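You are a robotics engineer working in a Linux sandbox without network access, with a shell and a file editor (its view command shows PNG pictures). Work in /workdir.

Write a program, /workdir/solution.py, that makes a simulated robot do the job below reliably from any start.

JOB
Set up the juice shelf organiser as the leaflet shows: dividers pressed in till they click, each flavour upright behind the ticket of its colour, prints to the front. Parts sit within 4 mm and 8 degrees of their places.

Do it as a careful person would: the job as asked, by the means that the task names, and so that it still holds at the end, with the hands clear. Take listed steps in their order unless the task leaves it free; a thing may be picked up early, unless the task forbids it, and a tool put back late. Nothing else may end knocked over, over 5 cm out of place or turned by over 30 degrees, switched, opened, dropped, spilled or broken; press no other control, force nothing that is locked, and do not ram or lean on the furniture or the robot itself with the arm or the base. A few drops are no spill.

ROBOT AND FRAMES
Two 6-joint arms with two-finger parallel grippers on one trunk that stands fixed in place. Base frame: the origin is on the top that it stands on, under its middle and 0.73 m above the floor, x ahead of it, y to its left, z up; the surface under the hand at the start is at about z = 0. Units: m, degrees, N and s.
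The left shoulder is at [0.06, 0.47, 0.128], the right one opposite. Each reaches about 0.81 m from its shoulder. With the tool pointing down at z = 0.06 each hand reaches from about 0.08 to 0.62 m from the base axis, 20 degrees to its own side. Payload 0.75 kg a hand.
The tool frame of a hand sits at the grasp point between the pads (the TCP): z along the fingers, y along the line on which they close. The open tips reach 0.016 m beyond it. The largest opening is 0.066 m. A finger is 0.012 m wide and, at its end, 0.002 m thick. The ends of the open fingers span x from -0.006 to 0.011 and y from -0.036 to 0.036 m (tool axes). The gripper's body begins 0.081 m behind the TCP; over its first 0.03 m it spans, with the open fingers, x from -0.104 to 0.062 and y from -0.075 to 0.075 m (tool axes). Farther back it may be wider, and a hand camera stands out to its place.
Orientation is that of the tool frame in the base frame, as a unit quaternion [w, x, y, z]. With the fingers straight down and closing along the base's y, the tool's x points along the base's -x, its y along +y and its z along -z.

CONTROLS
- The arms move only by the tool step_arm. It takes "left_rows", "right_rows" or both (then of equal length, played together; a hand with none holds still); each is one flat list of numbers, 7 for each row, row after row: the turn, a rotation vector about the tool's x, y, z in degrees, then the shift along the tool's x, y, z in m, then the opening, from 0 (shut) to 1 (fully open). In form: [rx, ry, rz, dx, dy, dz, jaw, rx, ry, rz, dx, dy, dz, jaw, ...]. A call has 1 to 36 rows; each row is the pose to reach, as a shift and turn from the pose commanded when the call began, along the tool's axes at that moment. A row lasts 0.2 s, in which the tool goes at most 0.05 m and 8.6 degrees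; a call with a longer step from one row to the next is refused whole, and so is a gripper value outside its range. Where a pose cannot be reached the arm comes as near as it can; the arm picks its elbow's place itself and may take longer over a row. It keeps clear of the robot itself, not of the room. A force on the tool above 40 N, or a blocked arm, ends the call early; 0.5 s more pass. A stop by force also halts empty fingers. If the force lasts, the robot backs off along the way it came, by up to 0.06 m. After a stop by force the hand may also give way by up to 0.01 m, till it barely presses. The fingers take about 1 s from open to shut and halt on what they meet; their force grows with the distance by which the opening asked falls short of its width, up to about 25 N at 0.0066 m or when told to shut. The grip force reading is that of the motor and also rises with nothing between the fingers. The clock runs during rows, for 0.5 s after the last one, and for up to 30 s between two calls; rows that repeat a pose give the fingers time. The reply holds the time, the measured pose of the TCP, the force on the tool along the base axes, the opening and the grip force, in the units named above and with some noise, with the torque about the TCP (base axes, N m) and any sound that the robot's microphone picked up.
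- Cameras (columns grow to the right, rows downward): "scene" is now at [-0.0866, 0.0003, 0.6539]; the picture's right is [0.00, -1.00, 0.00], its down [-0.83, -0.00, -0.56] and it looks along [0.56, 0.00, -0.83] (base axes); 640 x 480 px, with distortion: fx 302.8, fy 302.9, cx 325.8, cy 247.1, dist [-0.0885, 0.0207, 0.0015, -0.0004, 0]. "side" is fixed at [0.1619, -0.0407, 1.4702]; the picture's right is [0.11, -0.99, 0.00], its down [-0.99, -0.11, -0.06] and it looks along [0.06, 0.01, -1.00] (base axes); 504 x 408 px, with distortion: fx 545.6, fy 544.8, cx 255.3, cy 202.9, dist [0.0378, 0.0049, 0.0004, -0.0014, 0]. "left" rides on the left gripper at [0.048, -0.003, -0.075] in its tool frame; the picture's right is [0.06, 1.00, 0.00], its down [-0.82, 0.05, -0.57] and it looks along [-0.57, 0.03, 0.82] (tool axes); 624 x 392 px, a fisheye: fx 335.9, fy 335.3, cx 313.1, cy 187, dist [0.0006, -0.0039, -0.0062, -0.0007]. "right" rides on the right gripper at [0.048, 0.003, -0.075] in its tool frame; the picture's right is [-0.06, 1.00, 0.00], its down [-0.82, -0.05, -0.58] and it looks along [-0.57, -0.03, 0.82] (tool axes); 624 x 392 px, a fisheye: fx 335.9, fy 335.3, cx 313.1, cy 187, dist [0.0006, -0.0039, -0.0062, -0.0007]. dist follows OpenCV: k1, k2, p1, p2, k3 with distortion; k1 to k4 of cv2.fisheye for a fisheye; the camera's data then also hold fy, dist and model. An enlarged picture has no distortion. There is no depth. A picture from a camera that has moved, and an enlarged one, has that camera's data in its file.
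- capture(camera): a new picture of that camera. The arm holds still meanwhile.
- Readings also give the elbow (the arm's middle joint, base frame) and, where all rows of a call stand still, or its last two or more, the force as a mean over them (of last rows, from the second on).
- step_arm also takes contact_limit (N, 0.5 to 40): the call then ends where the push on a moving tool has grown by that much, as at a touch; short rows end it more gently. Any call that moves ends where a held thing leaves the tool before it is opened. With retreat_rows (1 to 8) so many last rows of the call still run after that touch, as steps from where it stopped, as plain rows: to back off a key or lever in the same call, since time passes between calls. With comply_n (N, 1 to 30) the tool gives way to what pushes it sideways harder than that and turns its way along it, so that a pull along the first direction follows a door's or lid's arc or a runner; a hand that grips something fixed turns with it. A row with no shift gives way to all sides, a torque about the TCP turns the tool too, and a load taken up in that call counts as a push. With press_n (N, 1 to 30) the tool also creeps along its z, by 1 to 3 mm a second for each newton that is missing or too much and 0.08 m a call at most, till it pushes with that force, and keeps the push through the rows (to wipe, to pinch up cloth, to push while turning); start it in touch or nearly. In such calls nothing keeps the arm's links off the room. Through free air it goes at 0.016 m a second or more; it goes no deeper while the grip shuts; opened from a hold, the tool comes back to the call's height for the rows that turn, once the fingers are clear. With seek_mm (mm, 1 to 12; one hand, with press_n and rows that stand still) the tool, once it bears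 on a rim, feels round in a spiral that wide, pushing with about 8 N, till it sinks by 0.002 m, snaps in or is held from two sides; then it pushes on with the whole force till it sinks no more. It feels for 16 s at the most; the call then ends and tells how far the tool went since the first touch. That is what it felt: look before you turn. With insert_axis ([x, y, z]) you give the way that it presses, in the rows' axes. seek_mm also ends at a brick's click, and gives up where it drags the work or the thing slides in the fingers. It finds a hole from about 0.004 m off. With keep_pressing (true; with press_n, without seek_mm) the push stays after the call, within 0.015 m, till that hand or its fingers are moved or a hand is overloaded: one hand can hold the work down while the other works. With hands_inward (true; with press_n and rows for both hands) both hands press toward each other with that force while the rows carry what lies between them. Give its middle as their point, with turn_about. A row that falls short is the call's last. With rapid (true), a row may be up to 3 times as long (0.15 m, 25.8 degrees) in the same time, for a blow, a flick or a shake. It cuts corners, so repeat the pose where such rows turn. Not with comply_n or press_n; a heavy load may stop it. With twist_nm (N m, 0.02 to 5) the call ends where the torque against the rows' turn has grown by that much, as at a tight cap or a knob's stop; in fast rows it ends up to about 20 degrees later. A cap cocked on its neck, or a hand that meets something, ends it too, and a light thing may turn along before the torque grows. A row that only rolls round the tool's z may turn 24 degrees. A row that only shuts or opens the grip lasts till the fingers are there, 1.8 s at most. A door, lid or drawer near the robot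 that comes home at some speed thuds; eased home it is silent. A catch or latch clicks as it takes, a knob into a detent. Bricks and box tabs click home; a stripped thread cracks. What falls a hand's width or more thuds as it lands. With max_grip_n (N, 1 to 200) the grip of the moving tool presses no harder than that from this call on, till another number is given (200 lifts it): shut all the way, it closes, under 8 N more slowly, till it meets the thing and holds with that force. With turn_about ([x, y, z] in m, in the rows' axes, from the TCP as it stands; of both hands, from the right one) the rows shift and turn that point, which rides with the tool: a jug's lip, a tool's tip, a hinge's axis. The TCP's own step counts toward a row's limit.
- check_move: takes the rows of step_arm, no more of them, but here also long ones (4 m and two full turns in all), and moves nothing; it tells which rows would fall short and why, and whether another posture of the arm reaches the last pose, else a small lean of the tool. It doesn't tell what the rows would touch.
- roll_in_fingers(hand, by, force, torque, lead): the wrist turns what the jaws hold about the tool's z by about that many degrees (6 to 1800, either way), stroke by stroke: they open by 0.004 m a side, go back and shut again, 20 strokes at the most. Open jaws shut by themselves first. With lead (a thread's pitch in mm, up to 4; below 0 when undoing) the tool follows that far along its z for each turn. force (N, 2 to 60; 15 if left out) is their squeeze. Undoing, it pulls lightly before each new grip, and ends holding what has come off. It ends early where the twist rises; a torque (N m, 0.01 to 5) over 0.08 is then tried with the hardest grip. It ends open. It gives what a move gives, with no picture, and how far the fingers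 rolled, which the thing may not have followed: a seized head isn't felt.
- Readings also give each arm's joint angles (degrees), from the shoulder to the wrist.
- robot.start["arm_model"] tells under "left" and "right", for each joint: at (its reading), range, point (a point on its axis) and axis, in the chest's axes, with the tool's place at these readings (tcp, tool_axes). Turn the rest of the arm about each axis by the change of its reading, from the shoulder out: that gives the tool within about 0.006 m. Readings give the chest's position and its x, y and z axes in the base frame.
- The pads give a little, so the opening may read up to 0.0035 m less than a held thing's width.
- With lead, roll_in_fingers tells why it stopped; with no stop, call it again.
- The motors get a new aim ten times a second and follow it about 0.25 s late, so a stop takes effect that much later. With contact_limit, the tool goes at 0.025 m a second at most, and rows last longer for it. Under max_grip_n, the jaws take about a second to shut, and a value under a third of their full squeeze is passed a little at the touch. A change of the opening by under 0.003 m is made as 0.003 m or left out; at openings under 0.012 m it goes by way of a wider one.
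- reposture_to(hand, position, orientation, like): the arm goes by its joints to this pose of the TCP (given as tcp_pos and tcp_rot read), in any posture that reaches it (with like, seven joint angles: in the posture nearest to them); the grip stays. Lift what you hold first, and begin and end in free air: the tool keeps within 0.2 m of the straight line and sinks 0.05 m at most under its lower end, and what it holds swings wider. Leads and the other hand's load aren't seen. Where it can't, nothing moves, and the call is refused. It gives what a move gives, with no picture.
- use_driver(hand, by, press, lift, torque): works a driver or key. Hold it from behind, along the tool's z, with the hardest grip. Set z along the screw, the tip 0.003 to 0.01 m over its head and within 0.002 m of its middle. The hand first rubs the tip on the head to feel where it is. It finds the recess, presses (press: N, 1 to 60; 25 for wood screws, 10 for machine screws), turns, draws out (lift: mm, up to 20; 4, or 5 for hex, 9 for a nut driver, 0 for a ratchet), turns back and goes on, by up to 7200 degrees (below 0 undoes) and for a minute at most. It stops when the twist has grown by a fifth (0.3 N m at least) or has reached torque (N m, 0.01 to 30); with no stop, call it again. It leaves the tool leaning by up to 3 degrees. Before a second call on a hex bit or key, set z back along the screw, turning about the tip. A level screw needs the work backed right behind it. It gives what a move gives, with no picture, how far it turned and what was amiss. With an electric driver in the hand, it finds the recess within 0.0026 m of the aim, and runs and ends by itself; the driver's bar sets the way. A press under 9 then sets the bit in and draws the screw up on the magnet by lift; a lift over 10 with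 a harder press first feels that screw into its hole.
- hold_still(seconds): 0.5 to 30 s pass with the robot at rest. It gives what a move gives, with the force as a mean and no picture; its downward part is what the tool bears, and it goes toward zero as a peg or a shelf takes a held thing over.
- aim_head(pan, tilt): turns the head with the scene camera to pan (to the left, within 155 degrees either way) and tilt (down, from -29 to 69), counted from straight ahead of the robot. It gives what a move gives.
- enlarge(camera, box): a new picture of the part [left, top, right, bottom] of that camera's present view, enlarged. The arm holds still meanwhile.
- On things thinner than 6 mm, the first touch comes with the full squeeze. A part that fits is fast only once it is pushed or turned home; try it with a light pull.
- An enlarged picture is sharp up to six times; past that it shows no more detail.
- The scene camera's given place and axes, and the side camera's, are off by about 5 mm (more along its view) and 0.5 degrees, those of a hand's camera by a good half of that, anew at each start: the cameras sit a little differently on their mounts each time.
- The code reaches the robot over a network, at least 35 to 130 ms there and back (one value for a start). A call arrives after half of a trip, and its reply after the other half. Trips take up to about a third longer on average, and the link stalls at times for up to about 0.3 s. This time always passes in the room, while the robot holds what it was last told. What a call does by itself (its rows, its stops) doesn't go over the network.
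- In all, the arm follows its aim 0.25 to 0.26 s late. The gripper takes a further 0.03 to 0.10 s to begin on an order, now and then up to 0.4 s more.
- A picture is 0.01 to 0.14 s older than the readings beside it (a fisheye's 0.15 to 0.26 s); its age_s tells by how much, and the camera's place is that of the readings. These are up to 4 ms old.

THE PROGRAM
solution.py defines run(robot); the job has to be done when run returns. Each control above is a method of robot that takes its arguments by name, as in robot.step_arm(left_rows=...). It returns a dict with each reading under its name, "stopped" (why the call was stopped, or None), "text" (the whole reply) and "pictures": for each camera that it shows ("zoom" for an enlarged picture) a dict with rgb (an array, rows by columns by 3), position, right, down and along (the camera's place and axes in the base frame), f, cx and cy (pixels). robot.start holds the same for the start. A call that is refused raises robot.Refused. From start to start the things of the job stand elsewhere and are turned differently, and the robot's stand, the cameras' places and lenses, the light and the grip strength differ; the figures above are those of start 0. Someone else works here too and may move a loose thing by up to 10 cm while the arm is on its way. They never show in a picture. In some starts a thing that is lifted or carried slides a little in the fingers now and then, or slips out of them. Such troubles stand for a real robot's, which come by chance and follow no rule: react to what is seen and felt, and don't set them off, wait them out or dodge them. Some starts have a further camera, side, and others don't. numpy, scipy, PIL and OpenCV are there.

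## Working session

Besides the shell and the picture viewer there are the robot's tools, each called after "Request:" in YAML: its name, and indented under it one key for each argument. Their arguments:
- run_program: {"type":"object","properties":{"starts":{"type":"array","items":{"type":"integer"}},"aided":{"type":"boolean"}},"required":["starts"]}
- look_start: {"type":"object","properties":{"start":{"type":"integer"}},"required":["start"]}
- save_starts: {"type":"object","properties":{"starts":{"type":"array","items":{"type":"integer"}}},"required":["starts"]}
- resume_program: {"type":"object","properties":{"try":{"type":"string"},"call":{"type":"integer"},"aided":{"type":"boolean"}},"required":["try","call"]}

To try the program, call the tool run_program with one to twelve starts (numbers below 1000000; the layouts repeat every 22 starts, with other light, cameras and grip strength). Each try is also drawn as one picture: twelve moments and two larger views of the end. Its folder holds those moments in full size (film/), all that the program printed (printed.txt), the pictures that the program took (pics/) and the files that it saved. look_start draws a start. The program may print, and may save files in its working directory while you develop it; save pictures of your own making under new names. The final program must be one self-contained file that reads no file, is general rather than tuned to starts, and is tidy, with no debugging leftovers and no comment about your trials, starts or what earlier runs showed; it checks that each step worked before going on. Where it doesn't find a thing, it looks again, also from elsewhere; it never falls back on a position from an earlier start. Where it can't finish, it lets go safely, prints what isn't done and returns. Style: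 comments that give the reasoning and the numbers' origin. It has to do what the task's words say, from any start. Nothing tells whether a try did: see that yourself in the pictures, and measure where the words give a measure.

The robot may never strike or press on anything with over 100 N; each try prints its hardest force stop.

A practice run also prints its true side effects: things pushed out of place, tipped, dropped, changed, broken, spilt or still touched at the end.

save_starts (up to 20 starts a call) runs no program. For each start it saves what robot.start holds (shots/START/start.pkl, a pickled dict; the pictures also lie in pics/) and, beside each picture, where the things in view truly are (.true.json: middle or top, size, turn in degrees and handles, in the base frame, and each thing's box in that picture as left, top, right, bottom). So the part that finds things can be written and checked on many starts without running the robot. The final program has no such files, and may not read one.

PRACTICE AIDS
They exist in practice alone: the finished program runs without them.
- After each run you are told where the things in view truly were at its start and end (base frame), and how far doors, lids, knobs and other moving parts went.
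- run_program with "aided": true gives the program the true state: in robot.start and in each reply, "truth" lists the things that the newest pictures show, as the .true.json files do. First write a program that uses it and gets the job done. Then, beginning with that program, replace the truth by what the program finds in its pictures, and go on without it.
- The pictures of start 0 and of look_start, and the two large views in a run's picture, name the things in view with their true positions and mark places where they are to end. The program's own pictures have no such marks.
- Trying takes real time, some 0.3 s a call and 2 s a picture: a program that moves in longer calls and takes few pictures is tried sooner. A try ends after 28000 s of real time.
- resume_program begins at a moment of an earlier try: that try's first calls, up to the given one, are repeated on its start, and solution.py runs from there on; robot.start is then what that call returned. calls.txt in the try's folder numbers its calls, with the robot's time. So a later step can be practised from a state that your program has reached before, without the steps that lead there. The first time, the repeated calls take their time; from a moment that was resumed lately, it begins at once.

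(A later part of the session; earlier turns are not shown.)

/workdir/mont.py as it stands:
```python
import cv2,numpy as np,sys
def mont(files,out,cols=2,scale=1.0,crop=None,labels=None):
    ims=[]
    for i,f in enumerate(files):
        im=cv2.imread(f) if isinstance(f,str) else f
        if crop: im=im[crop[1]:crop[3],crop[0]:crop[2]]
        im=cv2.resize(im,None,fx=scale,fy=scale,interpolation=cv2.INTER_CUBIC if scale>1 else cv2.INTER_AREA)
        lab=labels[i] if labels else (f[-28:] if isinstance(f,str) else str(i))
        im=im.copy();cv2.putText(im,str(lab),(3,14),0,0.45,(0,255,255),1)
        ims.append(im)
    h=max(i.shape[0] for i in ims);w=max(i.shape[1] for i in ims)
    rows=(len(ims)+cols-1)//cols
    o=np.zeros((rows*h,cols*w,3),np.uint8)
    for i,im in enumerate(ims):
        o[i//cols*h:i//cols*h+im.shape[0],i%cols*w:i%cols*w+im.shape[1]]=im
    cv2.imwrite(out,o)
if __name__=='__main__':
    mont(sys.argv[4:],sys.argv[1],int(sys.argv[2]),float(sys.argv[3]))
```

Request:
run_program:
  starts: [13]

```text
start 13: the program ran to its end; ended at 7 s after 11 calls; force stops 0; side effects: none; picture: runs/004_start13/film.png
truly, at the start (base frame, m): lane deck middle [0.288, 0.062, 0.008], turned 16.0 degrees; back stop middle [0.454, 0.262, 0.044], turned -105.0 degrees; back stop middle [0.405, 0.351, 0.042], turned -68.0 degrees; back stop middle [0.335, 0.206, 0.036], turned -161.0 degrees; guava shelf ticket middle [0.251, 0.288, 0.031], turned -82.0 degrees; litchi shelf ticket middle [0.229, 0.436, 0.031], turned -82.0 degrees; orange shelf ticket middle [0.24, 0.362, 0.031], turned -82.0 degrees; guava drink carton middle [0.279, -0.152, 0.068], turned 138.0 degrees; litchi drink carton middle [0.228, -0.312,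 0.068], turned -170.0 degrees; orange drink carton middle [0.074, -0.143, 0.06], turned 64.0 degrees; guava drink carton middle [0.511, -0.331, 0.068], turned -169.0 degrees; litchi drink carton middle [0.375, -0.346, 0.068], turned -20.0 degrees; orange drink carton middle [0.492, -0.18, 0.068], turned 70.0 degrees; lane divider middle [0.393, 0.49, 0.034], turned -82.0 degrees; lane divider middle [0.398, 0.455, 0.034], turned -82.0 degrees; lane divider middle [0.403, 0.419, 0.034], turned -82.0 degrees
truly, at the end (base frame, m): lane deck middle [0.288, 0.062, 0.008], turned 16.0 degrees; back stop middle [0.454, 0.262, 0.044], turned -105.0 degrees; back stop middle [0.405, 0.351, 0.042], turned -68.0 degrees; back stop middle [0.335, 0.206, 0.036], turned -161.0 degrees; guava shelf ticket middle [0.251, 0.288, 0.031], turned -82.0 degrees; litchi shelf ticket middle [0.229, 0.436, 0.031], turned -82.0 degrees; orange shelf ticket middle [0.24, 0.362, 0.031], turned -82.0 degrees; guava drink carton middle [0.279, -0.152, 0.068], turned 138.0 degrees; litchi drink carton middle [0.228, -0.312, 0.068], turned -170.0 degrees; orange drink carton middle [0.074, -0.143, 0.06], turned 64.0 degrees; guava drink carton middle [0.511, -0.331, 0.068], turned -169.0 degrees; litchi drink carton middle [0.375, -0.346, 0.068], turned -20.0 degrees; orange drink carton middle [0.492, -0.18, 0.068], turned 70.0 degrees; lane divider middle [0.393, 0.49, 0.034], turned -82.0 degrees; lane divider middle [0.398, 0.455, 0.034], turned -82.0 degrees; lane divider middle [0.403, 0.419, 0.034], turned -82.0 degrees
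 9.5, 0.0, 78.3, 0.0, 93.3, 58.8]
left_elbow: [0.116, 0.3771, 0.4141]
right_tcp_pos: [0.3956, -0.4701, 0.2046]
right_tcp_rot: [-0.005, -0.002, 1.0, -0.001]
right_force: [-0.8, 0.4, 0.4]
right_mean force: [-0.13, 0.18, 0.63]
right_ft_torque: [-0.03, 0.08, 0.04]
right_gripper_width: 0.0659
right_grasp_force: 0.1
right_joint angles: [0.0, -3.9, 0.0, 99.1, -0.1, 85.5, -0.2]
right_elbow: [0.0989, -0.4701, 0.431]
chest position: [-0.0, 0.0, 0.128]
chest axes: [[1.0, 0.0, 0.0], [0.0, 1.0, 0.0], [0.0, 0.0, 1.0]]
head pan, tilt: [2.3, 53.2]
1.2519450187683105
== cap ['left'] None
taken
1.0268115997314453
== enl ['zoom'] None
1.58 times; it has an f, cx and cy of its own
0.8644704818725586
{'position': array([0.2209, 0.1203, 0.3031]), 'right': array([-0.0611,  0.998 ,  0.0174]), 'down': array([0.8219, 0.0403, 0.5684]), 'along': array([ 0.5665,  0.049 , -0.8226]), 'f': 531.6, 'cx': 319.0, 'cy': 484.0, 'age_s': 0.231, 'rgb': (624, 624, 3)}
== enl ['zoom'] None
0.43 times; it has an f, cx and cy of its own
1.7012722492218018
{'position': array([0.2209, 0.1202, 0.3031]), 'right': array([-0.061 ,  0.998 ,  0.0174]), 'down': array([0.8218, 0.0403, 0.5684]), 'along': array([ 0.5665,  0.049 , -0.8226]), 'f': 145.5, 'cx': 311.8, 'cy': 311.8, 'age_s': 0.231, 'rgb': (624, 624, 3)}
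== enl ['zoom'] None
1.19 times; it has an f, cx and cy of its own
2.601630926132202
{'position': array([0.2209, 0.1202, 0.3031]), 'right': array([-0.061 ,  0.998 ,  0.0173]), 'down': array([0.8218, 0.0404, 0.5684]), 'along': array([ 0.5666,  0.0489, -0.8225]), 'f': 401.1, 'cx': 725.7, 'cy': 410.8, 'age_s': 0.241, 'rgb': (624, 624, 3)}
== shut [] None
time: 6.5
left_tcp_pos: [0.2693, 0.123, 0.226]
left_tcp_rot: [-0.001, 0.0, 1.0, 0.007]
left_force: [-0.8, 2.2, 0.3]
left_mean force: [-1.77, 3.33, -0.46]
left_ft_torque: [0.24, 0.12, -0.01]
left_gripper_width: 0.0
left_grasp_force: 23.8
left_joint angles: [59.0, 9.5, 0.0, 78.3, -0.3, 93.0, 58.9]
left_elbow: [0.116, 0.3771, 0.4141]
right_tcp_pos: [0.3956, -0.4701, 0.2046]
right_tcp_rot: [-0.005, -0.002, 1.0, -0.001]
right_force: [1.0, -0.6, 0.2]
right_mean force: [-0.15, 0.05, 0.47]
right_ft_torque: [-0.03, 0.07, 0.02]
right_gripper_width: 0.0659
right_grasp_force: 0.1
right_joint angles: [0.0, -3.9, 0.0, 99.1, -0.1, 85.5, -0.2]
right_elbow: [0.0989, -0.4701, 0.431]
left joints allow a turn about the tool's z of: [230.0, -110.0]
chest position: [-0.0, 0.0, 0.128]
chest axes: [[1.0, 0.0, 0.0], [0.0, 1.0, 0.0], [0.0, 0.0, 1.0]]
head pan, tilt: [2.3, 53.2]
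```

```bash
cd /workdir; grep -v -E '^(right_|chest|head)' runs/004_start13/printed.txt | head -60 | cut -c1-700; ls runs/004_start13/pics; python3 mont.py v/a.png 3 1 $(ls runs/004_start13/pics/*.png | tail -6)
```

```text
/workdir/runs/004_start13 2
== still [] None
time: 1.2
left_tcp_pos: [0.3198, 0.2709, 0.3004]
left_tcp_rot: [-0.003, 0.0, 1.0, 0.003]
left_force: [-0.3, 0.4, -2.1]
left_mean force: [-0.85, 0.13, -1.39]
left_ft_torque: [-0.11, -0.2, 0.03]
left_gripper_width: 0.0659
left_grasp_force: 0.1
left_joint angles: [37.5, -4.2, 0.0, 81.0, 0.0, 103.9, 37.4]
left_elbow: [0.0899, 0.4471, 0.4319]
left joints allow a turn about the tool's z of: [210.0, -130.0]
dict_keys(['stopped', 'text', 'time', 'left_tcp_pos', 'left_tcp_rot', 'left_force', 'left_mean force', 'left_ft_torque', 'left_gripper_width', 'left_grasp_force', 'left_joint angles', 'left_elbow', 'right_tcp_pos', 'right_tcp_rot', 'right_force', 'right_mean force', 'right_ft_torque', 'right_gripper_width', 'right_grasp_force', 'right_joint angles', 'right_elbow', "left joints allow a turn about the tool's z of", 'chest position', 'chest axes', 'head pan, tilt', 'pictures'])
1.013270616531372
{'stopped': None, 'text': 'left hand would fall short: row 2 (row 2: the arm is stretched; short by 0.36 m and 0.0 degrees; no clear posture reaches the last pose from here)', 'left hand would fall short': 'row 2 (row 2: the arm is stretched; short by 0.36 m and 0.0 degrees; no clear posture reaches the last pose from here)', 'pictures': {}}
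== move [] None
time: 2.9
left_tcp_pos: [0.2684, 0.1258, 0.2262]
left_tcp_rot: [-0.005, 0.0, 1.0, 0.009]
left_force: [-4.0, 8.0, -4.3]
left_ft_torque: [0.24, 0.13, -0.04]
left_gripper_width: 0.0659
left_grasp_force: 0.2
left_joint angles: [58.8, 9.2, 0.0, 78.6, 0.0, 93.4, 58.7]
left_elbow: [0.115, 0.3789, 0.4152]
left joints allow a turn about the tool's z of: [230.0, -110.0]
1.3417727947235107
== hold [] None
time: 4.5
left_tcp_pos: [0.2687, 0.1239, 0.226]
left_tcp_rot: [-0.005, 0.0, 1.0, 0.009]
left_force: [-5.0, 7.4, -3.2]
left_mean force: [-4.29, 7.85, -3.64]
left_ft_torque: [0.21, 0.14, -0.03]
left_gripper_width: 0.0659
left_grasp_force: 0.1
left_joint angles: [58.9, 9.5, 0.0, 78.3, 0.0, 93.3, 58.8]
left_elbow: [0.116, 0.3771, 0.4141]
1.2519450187683105
== cap ['left'] None
taken
1.0268115997314453
== enl ['zoom'] None
1.58 times; it has an f, cx and cy of its own
0.8644704818725586
{'position': array([0.2209, 0.1203, 0.3031]), 'right': array([-0.0611,  0.998 ,  0.0174]), 'down': array([0.8219, 0.0403, 0.5684]), 'along': array([ 0.5665,  0.049 , -0.8226]), 'f': 531.6, 'cx': 319.0, 'cy': 484.0, 'age_s': 0.231, 'rgb': (624, 624, 3)}
== enl ['zoom'] None
0.43 times; it has an f, cx and cy of its own
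1.7012722492218018
{'position': array([0.2209, 0.1202, 0.3031]), 'right': array([-0.061 ,  0.998 ,  0.0174]), 'down': array([0.8218, 0.0403, 0.5684]), 'along': array([ 0.5665,  0.049 , -0.8226]), 'f': 145.5, 'cx': 311.8, 'cy': 311.8, 'age_s': 0.231, 'rgb': (624, 624, 3)}
== enl ['zoom'] None
1.19 times; it has an f, cx and cy of its own
2.601630926132202
{'position': array([0.2209, 0.1202, 0.3031]), 'right': array([-0.061 ,  0.998 ,  0.0173]), 'down': array([0.8218, 0.0404, 0.5684]), 'along': array([ 0.5666,  0.0489, -0.8225]), 'f': 401.1, 'cx': 725.7, 'cy': 410.8, 'age_s': 0.241, 'rgb': (624, 624, 3)}
== shut [] None
time: 6.5
left_tcp_pos: [0.2693, 0.123, 0.226]
left_tcp_rot: [-0.001, 0.0, 1.0, 0.007]
left_force: [-0.8, 2.2, 0.3]
000_left.json
000_left.png
000_right.json
000_right.png
000_scene.json
000_scene.png
000_side.json
000_side.png
005_left.json
005_left.png
006_zoom.json
006_zoom.png
007_zoom.json
007_zoom.png
008_zoom.json
008_zoom.png
011_left.json
011_left.png
012_zoom.json
012_zoom.png
```

View /workdir/v/a.png

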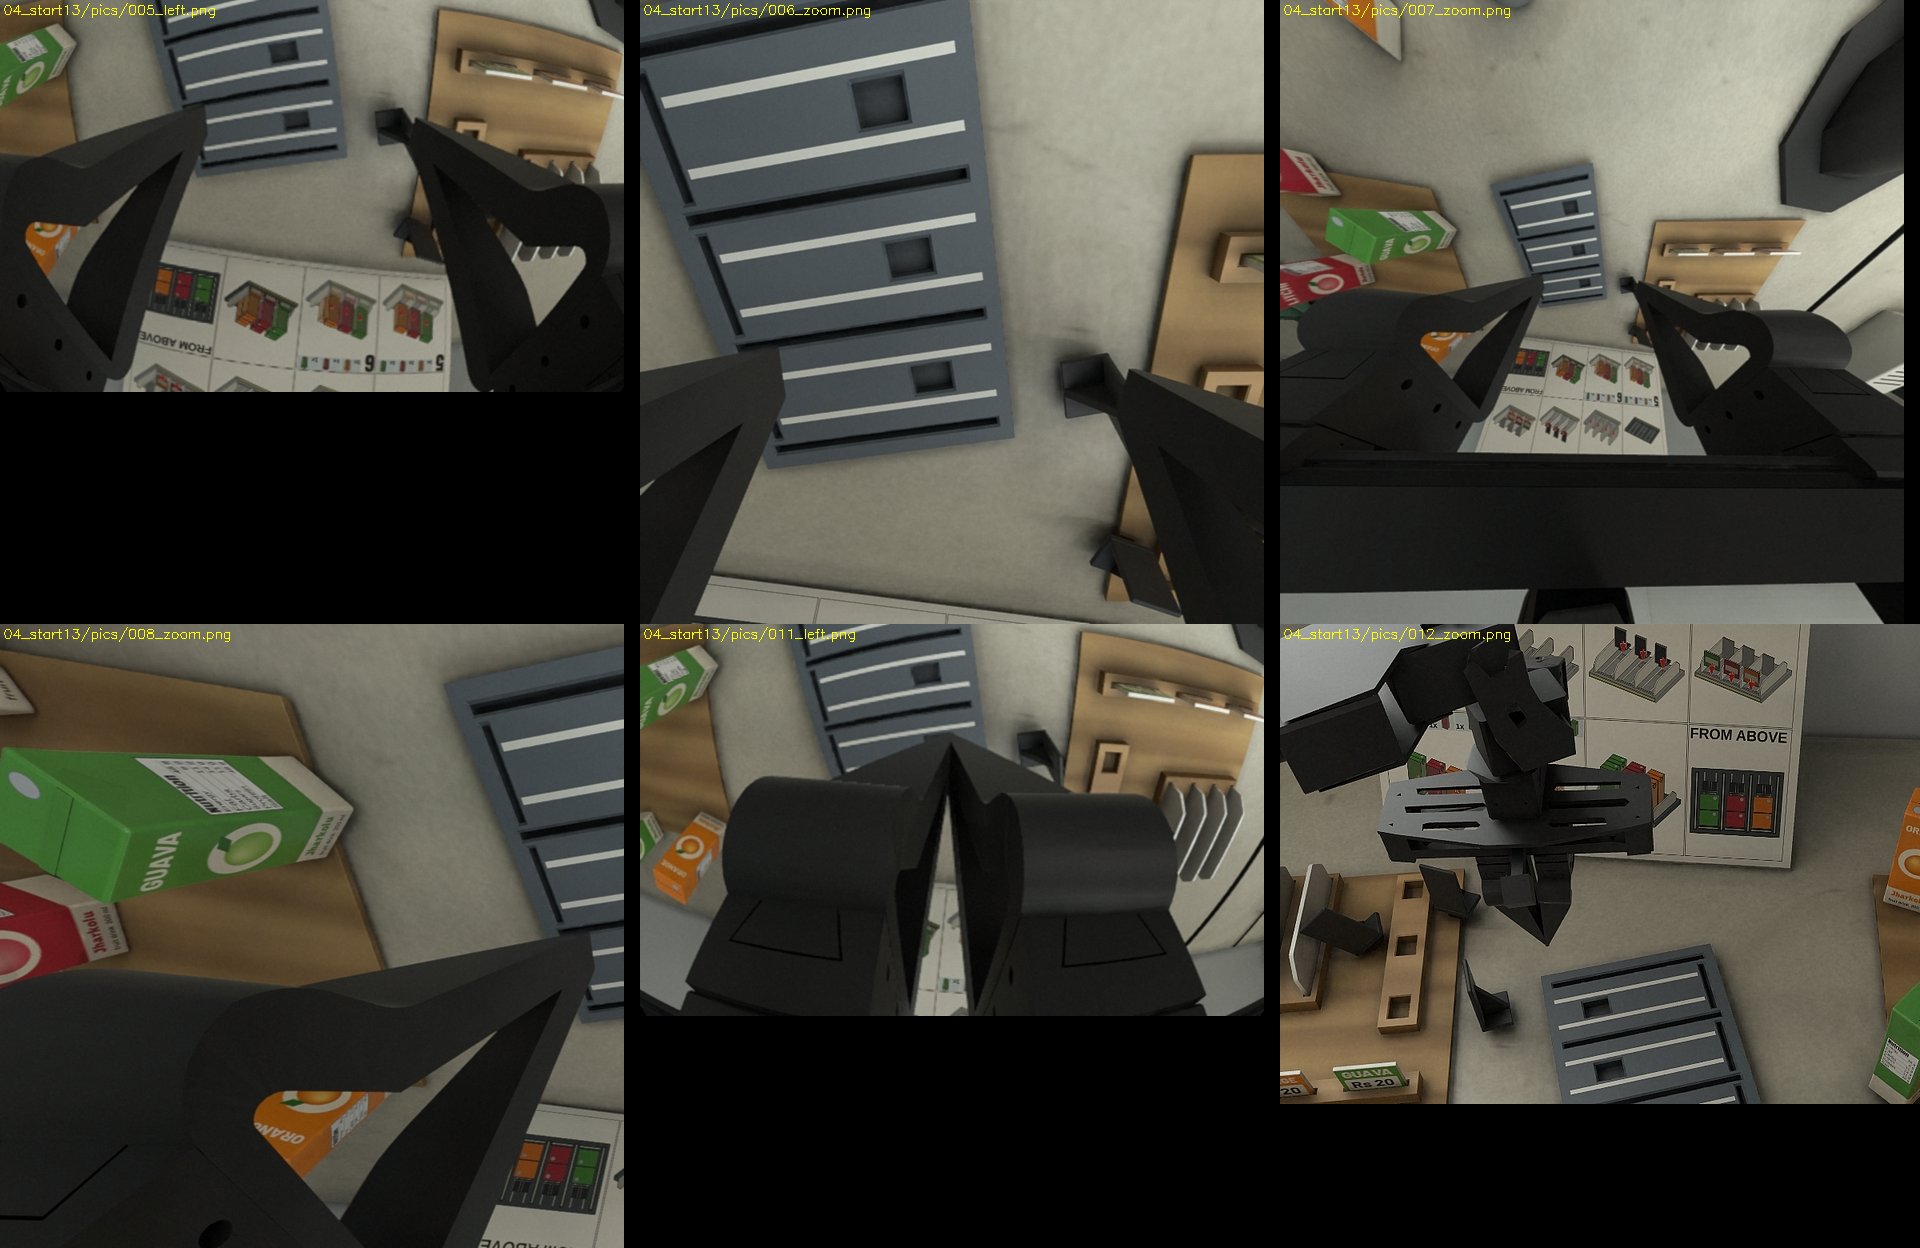

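```bash
mkdir -p /workdir/src /workdir/exp; cd /workdir; cat > src/a_math.py <<'E'
import itertools
import math

import cv2
import numpy as np
from scipy.optimize import least_squares
from scipy.spatial import ConvexHull, cKDTree
from scipy.spatial.transform import Rotation

# ------------------------------------------------------------------ poses
# A pose is a 4 x 4 matrix.  Lengths are metres and angles radians, unless a name says otherwise.

MM = 1e-3
DEG = math.pi / 180
EX, EY, EZ = np.eye(3)


def unit(v):
    v = np.asarray(v, float)
    return v / np.maximum(np.linalg.norm(v, axis=-1, keepdims=True), 1e-12)


def rot(vector):
    return cv2.Rodrigues(np.asarray(vector, float))[0]


def rotvec(R):
    return Rotation.from_matrix(R[:3, :3]).as_rotvec()


def pose(R=None, p=(0, 0, 0)):
    T = np.eye(4)
    if R is not None:
        T[:3, :3] = R
    T[:3, 3] = p
    return T


def shift(x=0.0, y=0.0, z=0.0):
    return pose(None, (x, y, z))


def turn(axis, angle):
    return pose(rot(np.asarray(axis, float) * angle))


def flat_pose(x, y, z, yaw):
    return pose(rot(EZ * yaw), (x, y, z))


def inv(T):
    return pose(T[:3, :3].T, -T[:3, :3].T @ T[:3, 3])


def apply(T, points):
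    return np.asarray(points, float) @ T[:3, :3].T + T[:3, 3]


def nudge(T, d):
    """T shifted by d[:3] and turned about its own origin by d[3:], both in the outer axes."""
    return pose(rot(d[3:]) @ T[:3, :3], T[:3, 3] + d[:3])


def between(A, B):
    """The nudge that takes A to B."""
    return np.r_[B[:3, 3] - A[:3, 3], rotvec(B[:3, :3] @ A[:3, :3].T)]


def apart(A, B):
    """Distance and angle between two poses."""
    d = between(A, B)
    return np.linalg.norm(d[:3]), np.linalg.norm(d[3:])


def yaw_of(T):
    return math.atan2(T[1, 0], T[0, 0])


def tilt_of(T):
    return math.acos(min(1.0, max(-1.0, T[2, 2])))


def wrap(angle):
    return (angle + math.pi) % (2 * math.pi) - math.pi


E
cat > exp/arm0.py <<'E'
# minimal arm for experiments
class Arm:
    def __init__(s, robot, hand):
        s.robot, s.hand = robot, hand
        m = robot.start['arm_model'][hand]
        s.sign = 1.0 if m['axis'][0][2] > 0 else -1.0
        s.sh = np.array(m['point'][1]) + [0, 0, 0.128]
        s.take(robot.start)
        s.cmd = s.read.copy(); s.jaw = 1.0
        y = yaw_of(s.read @ turn(EY, math.pi))
    def take(s, r):
        q = r[s.hand + '_tcp_rot']
        s.read = pose(Rotation.from_quat([q[1], q[2], q[3], q[0]]).as_matrix(), r[s.hand + '_tcp_pos'])
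        j = np.array(r[s.hand + '_joint angles'])[[0, 1, 3, 4, 5, 6]] * DEG
        s.q = j * [s.sign, 1, 1, s.sign, 1, s.sign]
        s.last = r
    def fk(s, q):
        R1 = rot(EZ * q[0]); Ru = R1 @ rot(EY * q[1]); Rf = R1 @ rot(EY * (q[1] + q[2]))
        e = s.sh + Ru @ [0.06, 0, 0.3]; w = e + Rf @ [0, 0, 0.3]
        R = Rf @ rot(EZ * q[3]) @ rot(EY * q[4]) @ rot(EZ * q[5])
        return pose(R, w + 0.2 * R[:, 2])
    def ik(s, T):
        w = T[:3, 3] - 0.2 * T[:3, 2] - s.sh
        q1 = math.atan2(w[1], w[0]); r = math.hypot(w[0], w[1]); d = np.linalg.norm(w)
        a = math.hypot(0.06, 0.3); off = math.atan2(0.06, 0.3)
        c = (d * d - a * a - 0.09) / (2 * a * 0.3)
        if abs(c) > 0.995: return None
        b = math.acos(c)
        q2 = math.atan2(r, w[2]) - math.atan2(0.3 * math.sin(b), a + 0.3 * c) - off
        q3 = b + off
        M = (rot(EZ * q1) @ rot(EY * (q2 + q3))).T @ T[:3, :3]
        return np.array([q1, q2, q3, math.atan2(M[1, 2], M[0, 2]), math.acos(M[2, 2]), math.atan2(M[2, 1], -M[2, 0])])
    def play(s, poses, jaw=None, hold=2, **kw):
        if jaw is not None: s.jaw = jaw
        poses = list(poses) + [poses[-1]] * hold
        for i in range(0, len(poses), 36):
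            rows = []
            for T in poses[i:i + 36]:
                D = inv(s.cmd) @ T
                rows += list(rotvec(D) / DEG) + list(D[:3, 3]) + [s.jaw]
            r = s.robot.step_arm(**{s.hand + '_rows': [float(x) for x in rows]}, **kw)
            s.cmd = T; s.take(r)
            if r['stopped']: print('STOP', r['stopped']); break
        return r
    def line(s, T, step=0.03, **kw):
        d = between(s.cmd, T); n = max(1, math.ceil(max(np.linalg.norm(d[:3]) / step, np.linalg.norm(d[3:]) / (8 * DEG))))
        return s.play([nudge(s.cmd, d * (i + 1) / n) for i in range(n)], **kw)
    def go(s, T, **kw):
        qa, qb = s.ik(s.cmd), s.ik(T)
        n = 1
        while True:
            P = [s.fk(qa + (qb - qa) * i / n) for i in range(n + 1)]
            if all(apart(a, b)[0] < 0.04 and apart(a, b)[1] < 8 * DEG for a, b in zip(P, P[1:])): break
            n += 1
        return s.play(P[1:], **kw)
def down(x, y, z, yaw=0.0):
    return flat_pose(x, y, z, yaw) @ turn(EY, math.pi)
def proj(pic, P):
    c = (np.asarray(P, float) - pic['position']) @ np.array([pic['right'], pic['down'], pic['along']]).T
    xy = c[..., :2] / c[..., 2:]
    r = np.linalg.norm(xy, axis=-1, keepdims=True)
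    k = pic.get('dist')
    if k is not None and pic.get('model') == 'fisheye':
        t = np.arctan(r); xy = xy / r * t * (1 + k[0] * t**2 + k[1] * t**4 + k[2] * t**6 + k[3] * t**8)
    elif k is not None:
        xy = xy * (1 + k[0] * r**2 + k[1] * r**4)
    return xy * pic['f'] + [pic['cx'], pic['cy']]
def zoom_on(robot, cam, pic, P, rad):
    c = proj(pic, P); h = rad / np.linalg.norm(np.asarray(P) - pic['position']) * pic['f']
    H, W = pic['rgb'].shape[:2]
    box = [max(0, c[0] - h), max(0, c[1] - h), min(W, c[0] + h), min(H, c[1] + h)]
    return robot.enlarge(camera=cam, box=[int(round(b)) for b in box])
E
cat > exp/e1.py <<'E'
import pickle
def run(robot):
    L, R = Arm(robot, 'left'), Arm(robot, 'right')
    log = []
    tr = robot.start['truth']; sc = robot.start['pictures']['scene']
    print(L.read, L.fk(L.q), L.ik(L.read) / DEG, L.q / DEG)
    L.go(down(0.15, 0.62, 0.28, 0.6)); R.go(down(0.15, -0.62, 0.28, -0.6))
    for t in tr:
        if t['name'] in ('back stop',) : zoom_on(robot, 'scene', sc, t['centre'], 0.05)
    d = [t for t in tr if t['name'] == 'lane deck'][0]
    zoom_on(robot, 'scene', sc, d['centre'], 0.11)
    D = flat_pose(*d['centre'], d['yaw'] * DEG)
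    for sx in (-1, 1):
        for sy in (-1, 1):
            zoom_on(robot, 'scene', sc, apply(D, [sx * 0.06, sy * 0.04, 0.008]), 0.055)
    dv = [t for t in tr if t['name'] == 'lane divider'][-1]
    zoom_on(robot, 'scene', sc, np.array(dv['centre']) + [0, 0.01, 0], 0.09)
    tk = [t for t in tr if t['name'] == 'orange shelf ticket'][0]
    zoom_on(robot, 'scene', sc, tk['centre'], 0.1)
    zoom_on(robot, 'scene', sc, np.array(tk['centre']) + [0.1, -0.02, 0], 0.18)
    rng = np.random.default_rng(0)
    for A in (L, R):
        n = 0
        while n < 18:
            yaw = rng.uniform(-math.pi, math.pi)
            Rm = rot(rng.normal(size=3) * [1, 1, 0] * 15 * DEG) @ down(0, 0, 0, yaw)[:3, :3]
            dist = rng.uniform(0.08, 0.2)
            T = pose(Rm, np.array(d['centre']) + rng.normal(size=3) * [0.015, 0.015, 0] - Rm @ unit([-0.25, 0, 1]) * dist - Rm @ [0.02, 0, 0])
            q = A.ik(T)
            if q is None or abs(q[5]) > 170 * DEG or not 20 * DEG < q[4] < 120 * DEG or q[1] > 65 * DEG or T[2, 3] < 0.11 or abs(q[3]) > 1.5: continue
            if A is R and T[2, 3] < 0.15: continue
            n += 1
            qa = A.q.copy()
            A.go(T, hold=4)
            r = robot.enlarge(camera=A.hand, box=[110, 0, 510, 200])
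            log.append(dict(hand=A.hand, qa=qa, cmd=T, q=A.q.copy(), read=A.read.copy(), pic=r['pictures']['zoom'], r={k: v for k, v in A.last.items() if k != 'pictures'}))
            print(A.hand, np.round(between(T, A.read) / ([MM] * 3 + [DEG] * 3), 1), np.round(A.q / DEG))
        A.go(down(0.15, 0.62 * (1 if A is L else -1), 0.28, 0.6 * (1 if A is L else -1)))
    pickle.dump((log, tr), open('log.pkl', 'wb'))
E
cat src/a_math.py exp/arm0.py exp/e1.py > solution.py
```

```text
(no output)
```

Request:
run_program:
  starts: [20,0]
  aided: true

```text
start 20: the program ran to its end; ended at 195 s after 88 calls; force stops 0; side effects: none; picture: runs/005_start20/film.png
truly, at the start (base frame, m): lane deck middle [0.237, -0.007, 0.008], turned 95.0 degrees; back stop middle [0.436, 0.126, 0.018], turned 121.0 degrees; back stop middle [0.267, 0.182, 0.044], turned 110.0 degrees; back stop middle [0.268, 0.295, 0.044], turned 116.0 degrees; guava shelf ticket middle [0.215, 0.23, 0.031], turned -90.0 degrees; litchi shelf ticket middle [0.215, 0.38, 0.031], turned -90.0 degrees; orange shelf ticket middle [0.215, 0.305, 0.031], turned -90.0 degrees; guava drink carton middle [0.269, -0.337, 0.068], turned -48.0 degrees; litchi drink carton middle [0.178, -0.321, 0.068], turned -125.0 degrees; orange drink carton middle [0.18, -0.234, 0.068], turned 30.0 degrees; guava drink carton middle [0.383, -0.392, 0.068], turned 124.0 degrees; litchi drink carton middle [0.287, -0.221, 0.068], turned -42.0 degrees; orange drink carton middle [0.465, -0.376, 0.068], turned -155.0 degrees; lane divider middle [0.385, 0.41, 0.034], turned -90.0 degrees; lane divider middle [0.385, 0.374, 0.034], turned -90.0 degrees; lane divider middle [0.385, 0.338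, 0.034], turned -90.0 degrees
truly, at the end (base frame, m): lane deck middle [0.237, -0.007, 0.008], turned 95.0 degrees; back stop middle [0.436, 0.126, 0.018], turned 121.0 degrees; back stop middle [0.267, 0.182, 0.044], turned 110.0 degrees; back stop middle [0.268, 0.295, 0.044], turned 116.0 degrees; guava shelf ticket middle [0.215, 0.23, 0.031], turned -90.0 degrees; litchi shelf ticket middle [0.215, 0.38, 0.031], turned -90.0 degrees; orange shelf ticket middle [0.215, 0.305, 0.031], turned -90.0 degrees; guava drink carton middle [0.269, -0.337, 0.068], turned -48.0 degrees; litchi drink carton middle [0.178, -0.321, 0.068], turned -125.0 degrees; orange drink carton middle [0.18, -0.234, 0.068], turned 30.0 degrees; guava drink carton middle [0.383, -0.392, 0.068], turned 124.0 degrees; litchi drink carton middle [0.287, -0.221, 0.068], turned -42.0 degrees; orange drink carton middle [0.465, -0.376, 0.068], turned -155.0 degrees; lane divider middle [0.385, 0.41, 0.034], turned -90.0 degrees; lane divider middle [0.385, 0.374, 0.034], turned -90.0 degrees; lane divider middle [0.385, 0.338, 0.034], turned -90.0 degrees
  -0.  -10.1   1.5   0.4   0.3] [-77.   9.  94.   6.  58. -95.]
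left [ 0.5  2.   2.2 -0.1 -0.2 -0.4] [ -79.   35.   52.   11.   92. -120.]
left [-1.4 -0.7  3.9 -0.1 -0.6  0.1] [-68.  41.  44.   1. 104.  63.]
left [  1.3   0.3 -14.    1.8  -0.2  -0.1] [-84.  34.  66.  19.  91. -67.]
left [-1.   1.4  3.2  0.1 -0.6  0.1] [-59.  35.  62. -22.  92.  14.]
left [ 0.3 -0.2  2.3 -0.1 -0.5 -0.1] [-50.  39.  44. -28. 106. -34.]
left [  1.4  -1.3 -11.1   1.5   0.4  -0.3] [-72.  17.  82.   3.  72. -83.]
left [ 0.2  2.2  1.7 -0.1 -0.2  0.3] [-80.  17.  80.  19.  71. 135.]
left [-0.2 -1.1 -9.2  1.3 -0.2 -0.4] [-74.   8. 101.   7.  51. -56.]
left [ 0.8  1.2  2.7 -0.2 -0.6 -0.1] [ -76.   12.   97.   15.   52. -102.]
left [ 1.   2.2  2.4 -0.2 -0.1  0.5] [-84.  24.  83.  31.  67. 148.]
left [-1.1  0.1 -3.   0.6 -0.4 -0.2] [-72.  24.  66.   7.  84. 116.]
left [ 0.4  0.5  2.  -0.  -0.5 -0.1] [ -75.   30.   61.    4.   87. -101.]
left [  0.8  -1.5 -12.3   1.8   0.    0.4] [-79.  17.  85.  12.  70.  51.]
left [-1.3  1.   2.9 -0.  -0.6 -0.1] [ -62.   36.   45.  -14.  100. -101.]
left [  0.5   0.1 -16.1   2.    0.1   0.3] [-79.  33.  64.  13.  85. -17.]
left [-1.2  0.1  2.9 -0.  -0.5 -0. ] [-76.  36.  50.  12. 103. 106.]
right [ 0.4 -4.4  3.3  0.1 -0.2 -0.3] [ 83.   6.  94. -18.  67. 114.]
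right [-0.3 -2.4  3.9  0.4 -0.4 -0.3] [ 84.  15.  84. -19.  75.  58.]
right [ 0.7  2.1 -8.2 -0.9  0.4 -0. ] [ 62.  12.  88.   8.  74. -66.]
right [-0.2 -2.4  3.5  0.4 -0.3 -0. ] [ 81.  31.  58. -16.  95.  11.]
right [-0.   0.3 -8.3 -1.  -0.1 -0.8] [  82.   13.   85.  -21.   73. -155.]
right [-0.9  2.1 -5.3 -1.4 -0.2  0.4] [ 79.   4.  99. -20.  65. -58.]
right [-0.7 -0.4  3.9  0.5 -0.2  0.2] [ 56.  46.  32.  16. 114.  85.]
right [ 0.8  0.6 -6.9 -1.2  0.6 -0.2] [ 65.   9.  94.   6.  59. -91.]
right [ 0.6 -2.1  4.8  0.6 -0.4 -0.2] [ 65.  16.  80.   1.  78. -76.]
right [ 0.3  0.5 -7.9 -1.2 -0.1 -0.7] [  82.   11.   88.  -20.   68. -142.]
right [-0.6  0.9 -6.8 -1.2 -0.1  0. ] [  76.    9.   89.   -8.   67. -144.]
right [-2.7 -0.4  4.9  0.4 -0.2  0.3] [  74.   28.   56.   -8.   95. -134.]
right [-1.2  0.2  4.1  0.6 -0.3  0.3] [  61.   46.   32.    7.  112. -100.]
right [ 1.   0.6 -8.6 -1.3 -0.2 -0.1] [ 81.  15.  85. -17.  74.  -8.]
right [-1.5 -2.5  4.9  0.4 -0.6  0.3] [67. 18. 80.  8. 80. 66.]
right [ 0.8 -0.5  4.5  0.5 -0.3 -0.5] [ 74.  34.  46.  -6. 103. -45.]
right [ -1.2   2.7 -12.5  -1.4   0.4   0.3] [71. 33. 55.  0. 99. 29.]
right [ 0.   0.6  1.8  0.5 -0.3  0.3] [ 53.  45.  35.  22. 104. 167.]

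start 0: the program ran to its end; ended at 192 s after 91 calls; force stops 0; side effects: none; picture: runs/005_start0/film.png
truly, at the start (base frame, m): lane deck middle [0.378, 0.015, 0.008], turned 37.0 degrees; back stop middle [0.321, 0.454, 0.044], turned 106.0 degrees; back stop middle [0.451, 0.158, 0.014], turned 35.0 degrees; back stop middle [0.32, 0.297, 0.045], turned 70.0 degrees; guava shelf ticket middle [0.266, 0.273, 0.031], turned -90.0 degrees; litchi shelf ticket middle [0.265, 0.423, 0.031], turned -90.0 degrees; orange shelf ticket middle [0.265, 0.348, 0.031], turned -90.0 degrees; guava drink carton middle [0.114, -0.2, 0.06], turned -117.0 degrees; litchi drink carton middle [0.279, -0.282, 0.068], turned -147.0 degrees; orange drink carton middle [0.262, -0.361, 0.068], turned 76.0 degrees; guava drink carton middle [0.374, -0.386, 0.068], turned 38.0 degrees; litchi drink carton middle [0.493, -0.357, 0.068], turned 26.0 degrees; orange drink carton middle [0.444, -0.262, 0.068], turned -56.0 degrees; lane divider middle [0.435, 0.454, 0.034], turned -90.0 degrees; lane divider middle [0.435, 0.418, 0.034], turned -90.0 degrees; lane divider middle [0.435, 0.382, 0.034], turned -90.0 degrees
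truly, at the end (base frame, m): lane deck middle [0.378, 0.015, 0.008], turned 37.0 degrees; back stop middle [0.321, 0.454, 0.044], turned 106.0 degrees; back stop middle [0.451, 0.158, 0.014], turned 35.0 degrees; back stop middle [0.32, 0.297, 0.045], turned 70.0 degrees; guava shelf ticket middle [0.266, 0.273, 0.031], turned -90.0 degrees; litchi shelf ticket middle [0.265, 0.423, 0.031], turned -90.0 degrees; orange shelf ticket middle [0.265, 0.348, 0.031], turned -90.0 degrees; guava drink carton middle [0.114, -0.2, 0.06], turned -117.0 degrees; litchi drink carton middle [0.279, -0.282, 0.068], turned -147.0 degrees; orange drink carton middle [0.262, -0.361, 0.068], turned 76.0 degrees; guava drink carton middle [0.374, -0.386, 0.068], turned 38.0 degrees; litchi drink carton middle [0.493, -0.357, 0.068], turned 26.0 degrees; orange drink carton middle [0.444, -0.262, 0.068], turned -56.0 degrees; lane divider middle [0.435, 0.454, 0.034], turned -90.0 degrees; lane divider middle [0.435, 0.418, 0.034], turned -90.0 degrees; lane divider middle [0.435, 0.382, 0.034], turned -90.0 degrees
4.   36.   11.   96. -104.]
left [  1.6   0.8 -15.3   1.6   0.3   0.1] [-68.  37.  61.  21.  88. -52.]
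left [ -0.9  -1.4 -13.4   1.5   0.6  -0.4] [-55.  26.  69.  -0.  76. -65.]
left [  1.2   0.3 -13.1   1.5   0.6   0.3] [-62.  24.  71.  15.  69. 154.]
left [  0.5  -1.3 -10.3   1.3   0.3  -0.2] [-55.  16.  90.  -2.  54. -33.]
left [-0.5  2.5  1.2  0.4 -0.2 -0. ] [-57.  19.  87.   6.  53. -79.]
left [ 1.3  1.4  2.6  0.  -0.3  0.4] [-67.  26.  79.  28.  61. 166.]
left [ 0.1  0.3  2.3 -0.  -0.2 -0.4] [-56.  34.  47.   4.  90. 133.]
left [ 0.7 -0.9  1.5 -0.1 -0.6 -0.1] [ -77.   52.   31.   33.  104. -160.]
left [ -0.5  -0.9 -16.5   1.8   0.6   0.2] [-60.  42.  44.   4.  94. -86.]
left [  1.4  -1.  -12.1   1.6   0.5   0.2] [-61.  22.  77.   8.  69.  71.]
left [1.  2.6 1.8 0.1 0.  0.1] [-63.  37.  54.  12.  86.   0.]
left [-0.8 -2.3  0.7 -0.1 -0.4 -0. ] [-61.  50.  25.  15. 111. 123.]
left [ -0.6  -1.5 -10.9   1.3   0.4  -0.1] [-60.  11.  97.   4.  49. -34.]
left [ 0.2  1.   1.5 -0.  -0.1 -0. ] [-69.  35.  52.  19.  90. -98.]
left [ 0.1 -0.7  1.9  0.2 -0.1 -0.1] [-51.  51.  24.  -6. 104. 169.]
left [  0.5  -0.3 -15.6   1.3   1.1  -0.3] [-40.  44.  44. -24.  97. -95.]
right [ 0.6 -3.9  3.8  0.  -0.2 -0.3] [ 49.  31.  56.  10.  88. -78.]
right [  1.7   0.1 -10.1  -1.    0.7  -0.3] [ 60.  18.  82. -14.  64. -78.]
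right [-1.1 -1.3  4.8  0.5 -0.6  0.1] [  51.   26.   68.   10.   69. -105.]
right [ 1.3 -1.7  5.1  0.5 -0.1  0.1] [ 52.  40.  40.   2.  94. -88.]
right [  0.6   2.  -12.7  -1.1   0.5  -0.5] [  65.   24.   69.  -14.   69. -161.]
right [ -0.9   1.1 -12.6  -1.    0.7  -0. ] [  60.   24.   68.   -2.   72. -162.]
right [ 0.1 -2.1  3.9  0.1 -0.2  0. ] [ 64.  26.  65. -14.  76. -26.]
right [-0.1 -0.2  4.3  0.1 -0.6  0.4] [54. 41. 42.  9. 97. 55.]
right [ 0.8 -0.2  4.7  0.3 -0.3  0. ] [ 65.  47.  24. -13. 102. 166.]
right [  0.7   1.6 -14.7  -1.3   1.   -0.1] [ 50.  36.  51.   3.  84. -92.]
right [  1.1   0.5 -15.2  -1.4   0.7   0. ] [60. 34. 52. -7. 89. -5.]
right [ 3.6  0.4  1.5  0.4 -0.6 -0.5] [ 33.  52.  23.  32. 114.  -7.]
right [  0.    0.7 -17.9  -2.2   0.8  -0.6] [ 70.  38.  49. -25.  94. -29.]
right [-0.8  0.6  7.7  0.5 -0.8  0.1] [ 54.  43.  30.  -1. 105. -43.]
right [  0.3   1.8 -15.7  -1.4   0.9  -0.1] [  50.   34.   55.    7.   75. -150.]
right [  1.5   1.4 -12.3  -1.    0.5  -0.3] [62. 22. 73. -6. 72. 49.]
right [ 0.2  0.2 -0.3 -0.2 -0.1 -0.1] [ 45.  50.  25.  20. 106. -22.]
right [  1.    1.2 -14.9  -1.    1.    0.3] [ 44.  36.  53.  25.  85. 130.]
```

```bash
cd /workdir; ls runs; cat runs/*start20/printed.txt | head -60; ls -la --time-style=full-iso runs/*start20 runs/*_start0
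```

```text
003_start13
004_start13
005_start0
005_start20
[[-9.99968001e-01  3.19989760e-05 -7.99974401e-03  3.06800000e-01]
 [-3.19989760e-05  9.99968001e-01  7.99974401e-03  1.77200000e-01]
 [ 7.99974401e-03  7.99974401e-03 -9.99936002e-01  2.86100000e-01]
 [ 0.00000000e+00  0.00000000e+00  0.00000000e+00  1.00000000e+00]] [[-9.99957750e-01  4.34868800e-04 -9.18201080e-03  3.07059544e-01]
 [ 3.59244893e-04  9.99966018e-01  8.23613799e-03  1.77118649e-01]
 [ 9.18528042e-03  8.23249142e-03 -9.99923925e-01  2.85922004e-01]
 [ 0.00000000e+00  0.00000000e+00  0.00000000e+00  1.00000000e+00]] [-4.98440013e+01  6.32005850e+00  7.08699833e+01 -5.62815710e-02
  1.03455858e+02 -4.98567893e+01] [-4.980e+01  6.400e+00  7.080e+01 -1.000e-01  1.035e+02 -4.980e+01]
left [-1.4  3.4  1.7  0.3 -0.4 -0.1] [ -64.   33.   50.   -9.   99. -114.]
left [  1.   -0.  -10.1   1.5   0.4   0.3] [-77.   9.  94.   6.  58. -95.]
left [ 0.5  2.   2.2 -0.1 -0.2 -0.4] [ -79.   35.   52.   11.   92. -120.]
left [-1.4 -0.7  3.9 -0.1 -0.6  0.1] [-68.  41.  44.   1. 104.  63.]
left [  1.3   0.3 -14.    1.8  -0.2  -0.1] [-84.  34.  66.  19.  91. -67.]
left [-1.   1.4  3.2  0.1 -0.6  0.1] [-59.  35.  62. -22.  92.  14.]
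left [ 0.3 -0.2  2.3 -0.1 -0.5 -0.1] [-50.  39.  44. -28. 106. -34.]
left [  1.4  -1.3 -11.1   1.5   0.4  -0.3] [-72.  17.  82.   3.  72. -83.]
left [ 0.2  2.2  1.7 -0.1 -0.2  0.3] [-80.  17.  80.  19.  71. 135.]
left [-0.2 -1.1 -9.2  1.3 -0.2 -0.4] [-74.   8. 101.   7.  51. -56.]
left [ 0.8  1.2  2.7 -0.2 -0.6 -0.1] [ -76.   12.   97.   15.   52. -102.]
left [ 1.   2.2  2.4 -0.2 -0.1  0.5] [-84.  24.  83.  31.  67. 148.]
left [-1.1  0.1 -3.   0.6 -0.4 -0.2] [-72.  24.  66.   7.  84. 116.]
left [ 0.4  0.5  2.  -0.  -0.5 -0.1] [ -75.   30.   61.    4.   87. -101.]
left [  0.8  -1.5 -12.3   1.8   0.    0.4] [-79.  17.  85.  12.  70.  51.]
left [-1.3  1.   2.9 -0.  -0.6 -0.1] [ -62.   36.   45.  -14.  100. -101.]
left [  0.5   0.1 -16.1   2.    0.1   0.3] [-79.  33.  64.  13.  85. -17.]
left [-1.2  0.1  2.9 -0.  -0.5 -0. ] [-76.  36.  50.  12. 103. 106.]
right [ 0.4 -4.4  3.3  0.1 -0.2 -0.3] [ 83.   6.  94. -18.  67. 114.]
right [-0.3 -2.4  3.9  0.4 -0.4 -0.3] [ 84.  15.  84. -19.  75.  58.]
right [ 0.7  2.1 -8.2 -0.9  0.4 -0. ] [ 62.  12.  88.   8.  74. -66.]
right [-0.2 -2.4  3.5  0.4 -0.3 -0. ] [ 81.  31.  58. -16.  95.  11.]
right [-0.   0.3 -8.3 -1.  -0.1 -0.8] [  82.   13.   85.  -21.   73. -155.]
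right [-0.9  2.1 -5.3 -1.4 -0.2  0.4] [ 79.   4.  99. -20.  65. -58.]
right [-0.7 -0.4  3.9  0.5 -0.2  0.2] [ 56.  46.  32.  16. 114.  85.]
right [ 0.8  0.6 -6.9 -1.2  0.6 -0.2] [ 65.   9.  94.   6.  59. -91.]
right [ 0.6 -2.1  4.8  0.6 -0.4 -0.2] [ 65.  16.  80.   1.  78. -76.]
right [ 0.3  0.5 -7.9 -1.2 -0.1 -0.7] [  82.   11.   88.  -20.   68. -142.]
right [-0.6  0.9 -6.8 -1.2 -0.1  0. ] [  76.    9.   89.   -8.   67. -144.]
right [-2.7 -0.4  4.9  0.4 -0.2  0.3] [  74.   28.   56.   -8.   95. -134.]
right [-1.2  0.2  4.1  0.6 -0.3  0.3] [  61.   46.   32.    7.  112. -100.]
right [ 1.   0.6 -8.6 -1.3 -0.2 -0.1] [ 81.  15.  85. -17.  74.  -8.]
right [-1.5 -2.5  4.9  0.4 -0.6  0.3] [67. 18. 80.  8. 80. 66.]
right [ 0.8 -0.5  4.5  0.5 -0.3 -0.5] [ 74.  34.  46.  -6. 103. -45.]
right [ -1.2   2.7 -12.5  -1.4   0.4   0.3] [71. 33. 55.  0. 99. 29.]
right [ 0.   0.6  1.8  0.5 -0.3  0.3] [ 53.  45.  35.  22. 104. 167.]
runs/005_start0:
total 42492
drwxr-xr-x 4 agent agent     4096 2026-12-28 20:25:46.047349369 +0000 .
drwxr-xr-x 6 agent agent     4096 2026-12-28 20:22:27.883342126 +0000 ..
-rw-r--r-- 1 agent agent     1713 1970-01-01 00:00:00.000000000 +0000 calls.txt
drwxr-xr-x 2 agent agent     4096 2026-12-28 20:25:46.035349369 +0000 film
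-rw-r--r-- 1 agent agent  1229734 1970-01-01 00:00:00.000000000 +0000 film.png
-rw-r--r-- 1 agent agent 42245887 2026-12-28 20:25:38.043349077 +0000 log.pkl
drwxr-xr-x 2 agent agent     4096 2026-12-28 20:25:33.227931708 +0000 pics
-rw-r--r-- 1 agent agent     3209 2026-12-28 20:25:33.239348901 +0000 printed.txt
-rw-r--r-- 1 agent agent     7678 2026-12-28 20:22:27.562046294 +0000 solution.py

runs/005_start20:
total 42472
drwxr-xr-x 4 agent agent     4096 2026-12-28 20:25:51.587349572 +0000 .
drwxr-xr-x 6 agent agent     4096 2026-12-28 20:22:27.883342126 +0000 ..
-rw-r--r-- 1 agent agent     1655 1970-01-01 00:00:00.000000000 +0000 calls.txt
drwxr-xr-x 2 agent agent     4096 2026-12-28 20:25:51.571349571 +0000 film
-rw-r--r-- 1 agent agent  1211747 1970-01-01 00:00:00.000000000 +0000 film.png
-rw-r--r-- 1 agent agent 42245936 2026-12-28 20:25:43.419349273 +0000 log.pkl
drwxr-xr-x 2 agent agent     4096 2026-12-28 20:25:38.170537253 +0000 pics
-rw-r--r-- 1 agent agent     3291 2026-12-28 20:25:38.187349082 +0000 printed.txt
-rw-r--r-- 1 agent agent     7678 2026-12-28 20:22:27.889099615 +0000 solution.py
```

```bash
cd /workdir; df -h . | tail -1
python3 - <<'E'
from mont import *
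import glob
def g(im): return (255*(im/255.)**0.6).astype(np.uint8)
f=sorted(glob.glob('runs/005_start20/pics/*zoom.png'))[:11]; f0=sorted(glob.glob('runs/005_start0/pics/*zoom.png'))[:11]
mont([g(cv2.imread(x)) for x in f[:3]+f0[:3]],'v/a.png',3,1.0)
mont([g(cv2.imread(x)) for x in f[3:9]],'v/b.png',3,1.0)
E
```

```text
/dev/vda        252G  1.6G   80G   2% /
```

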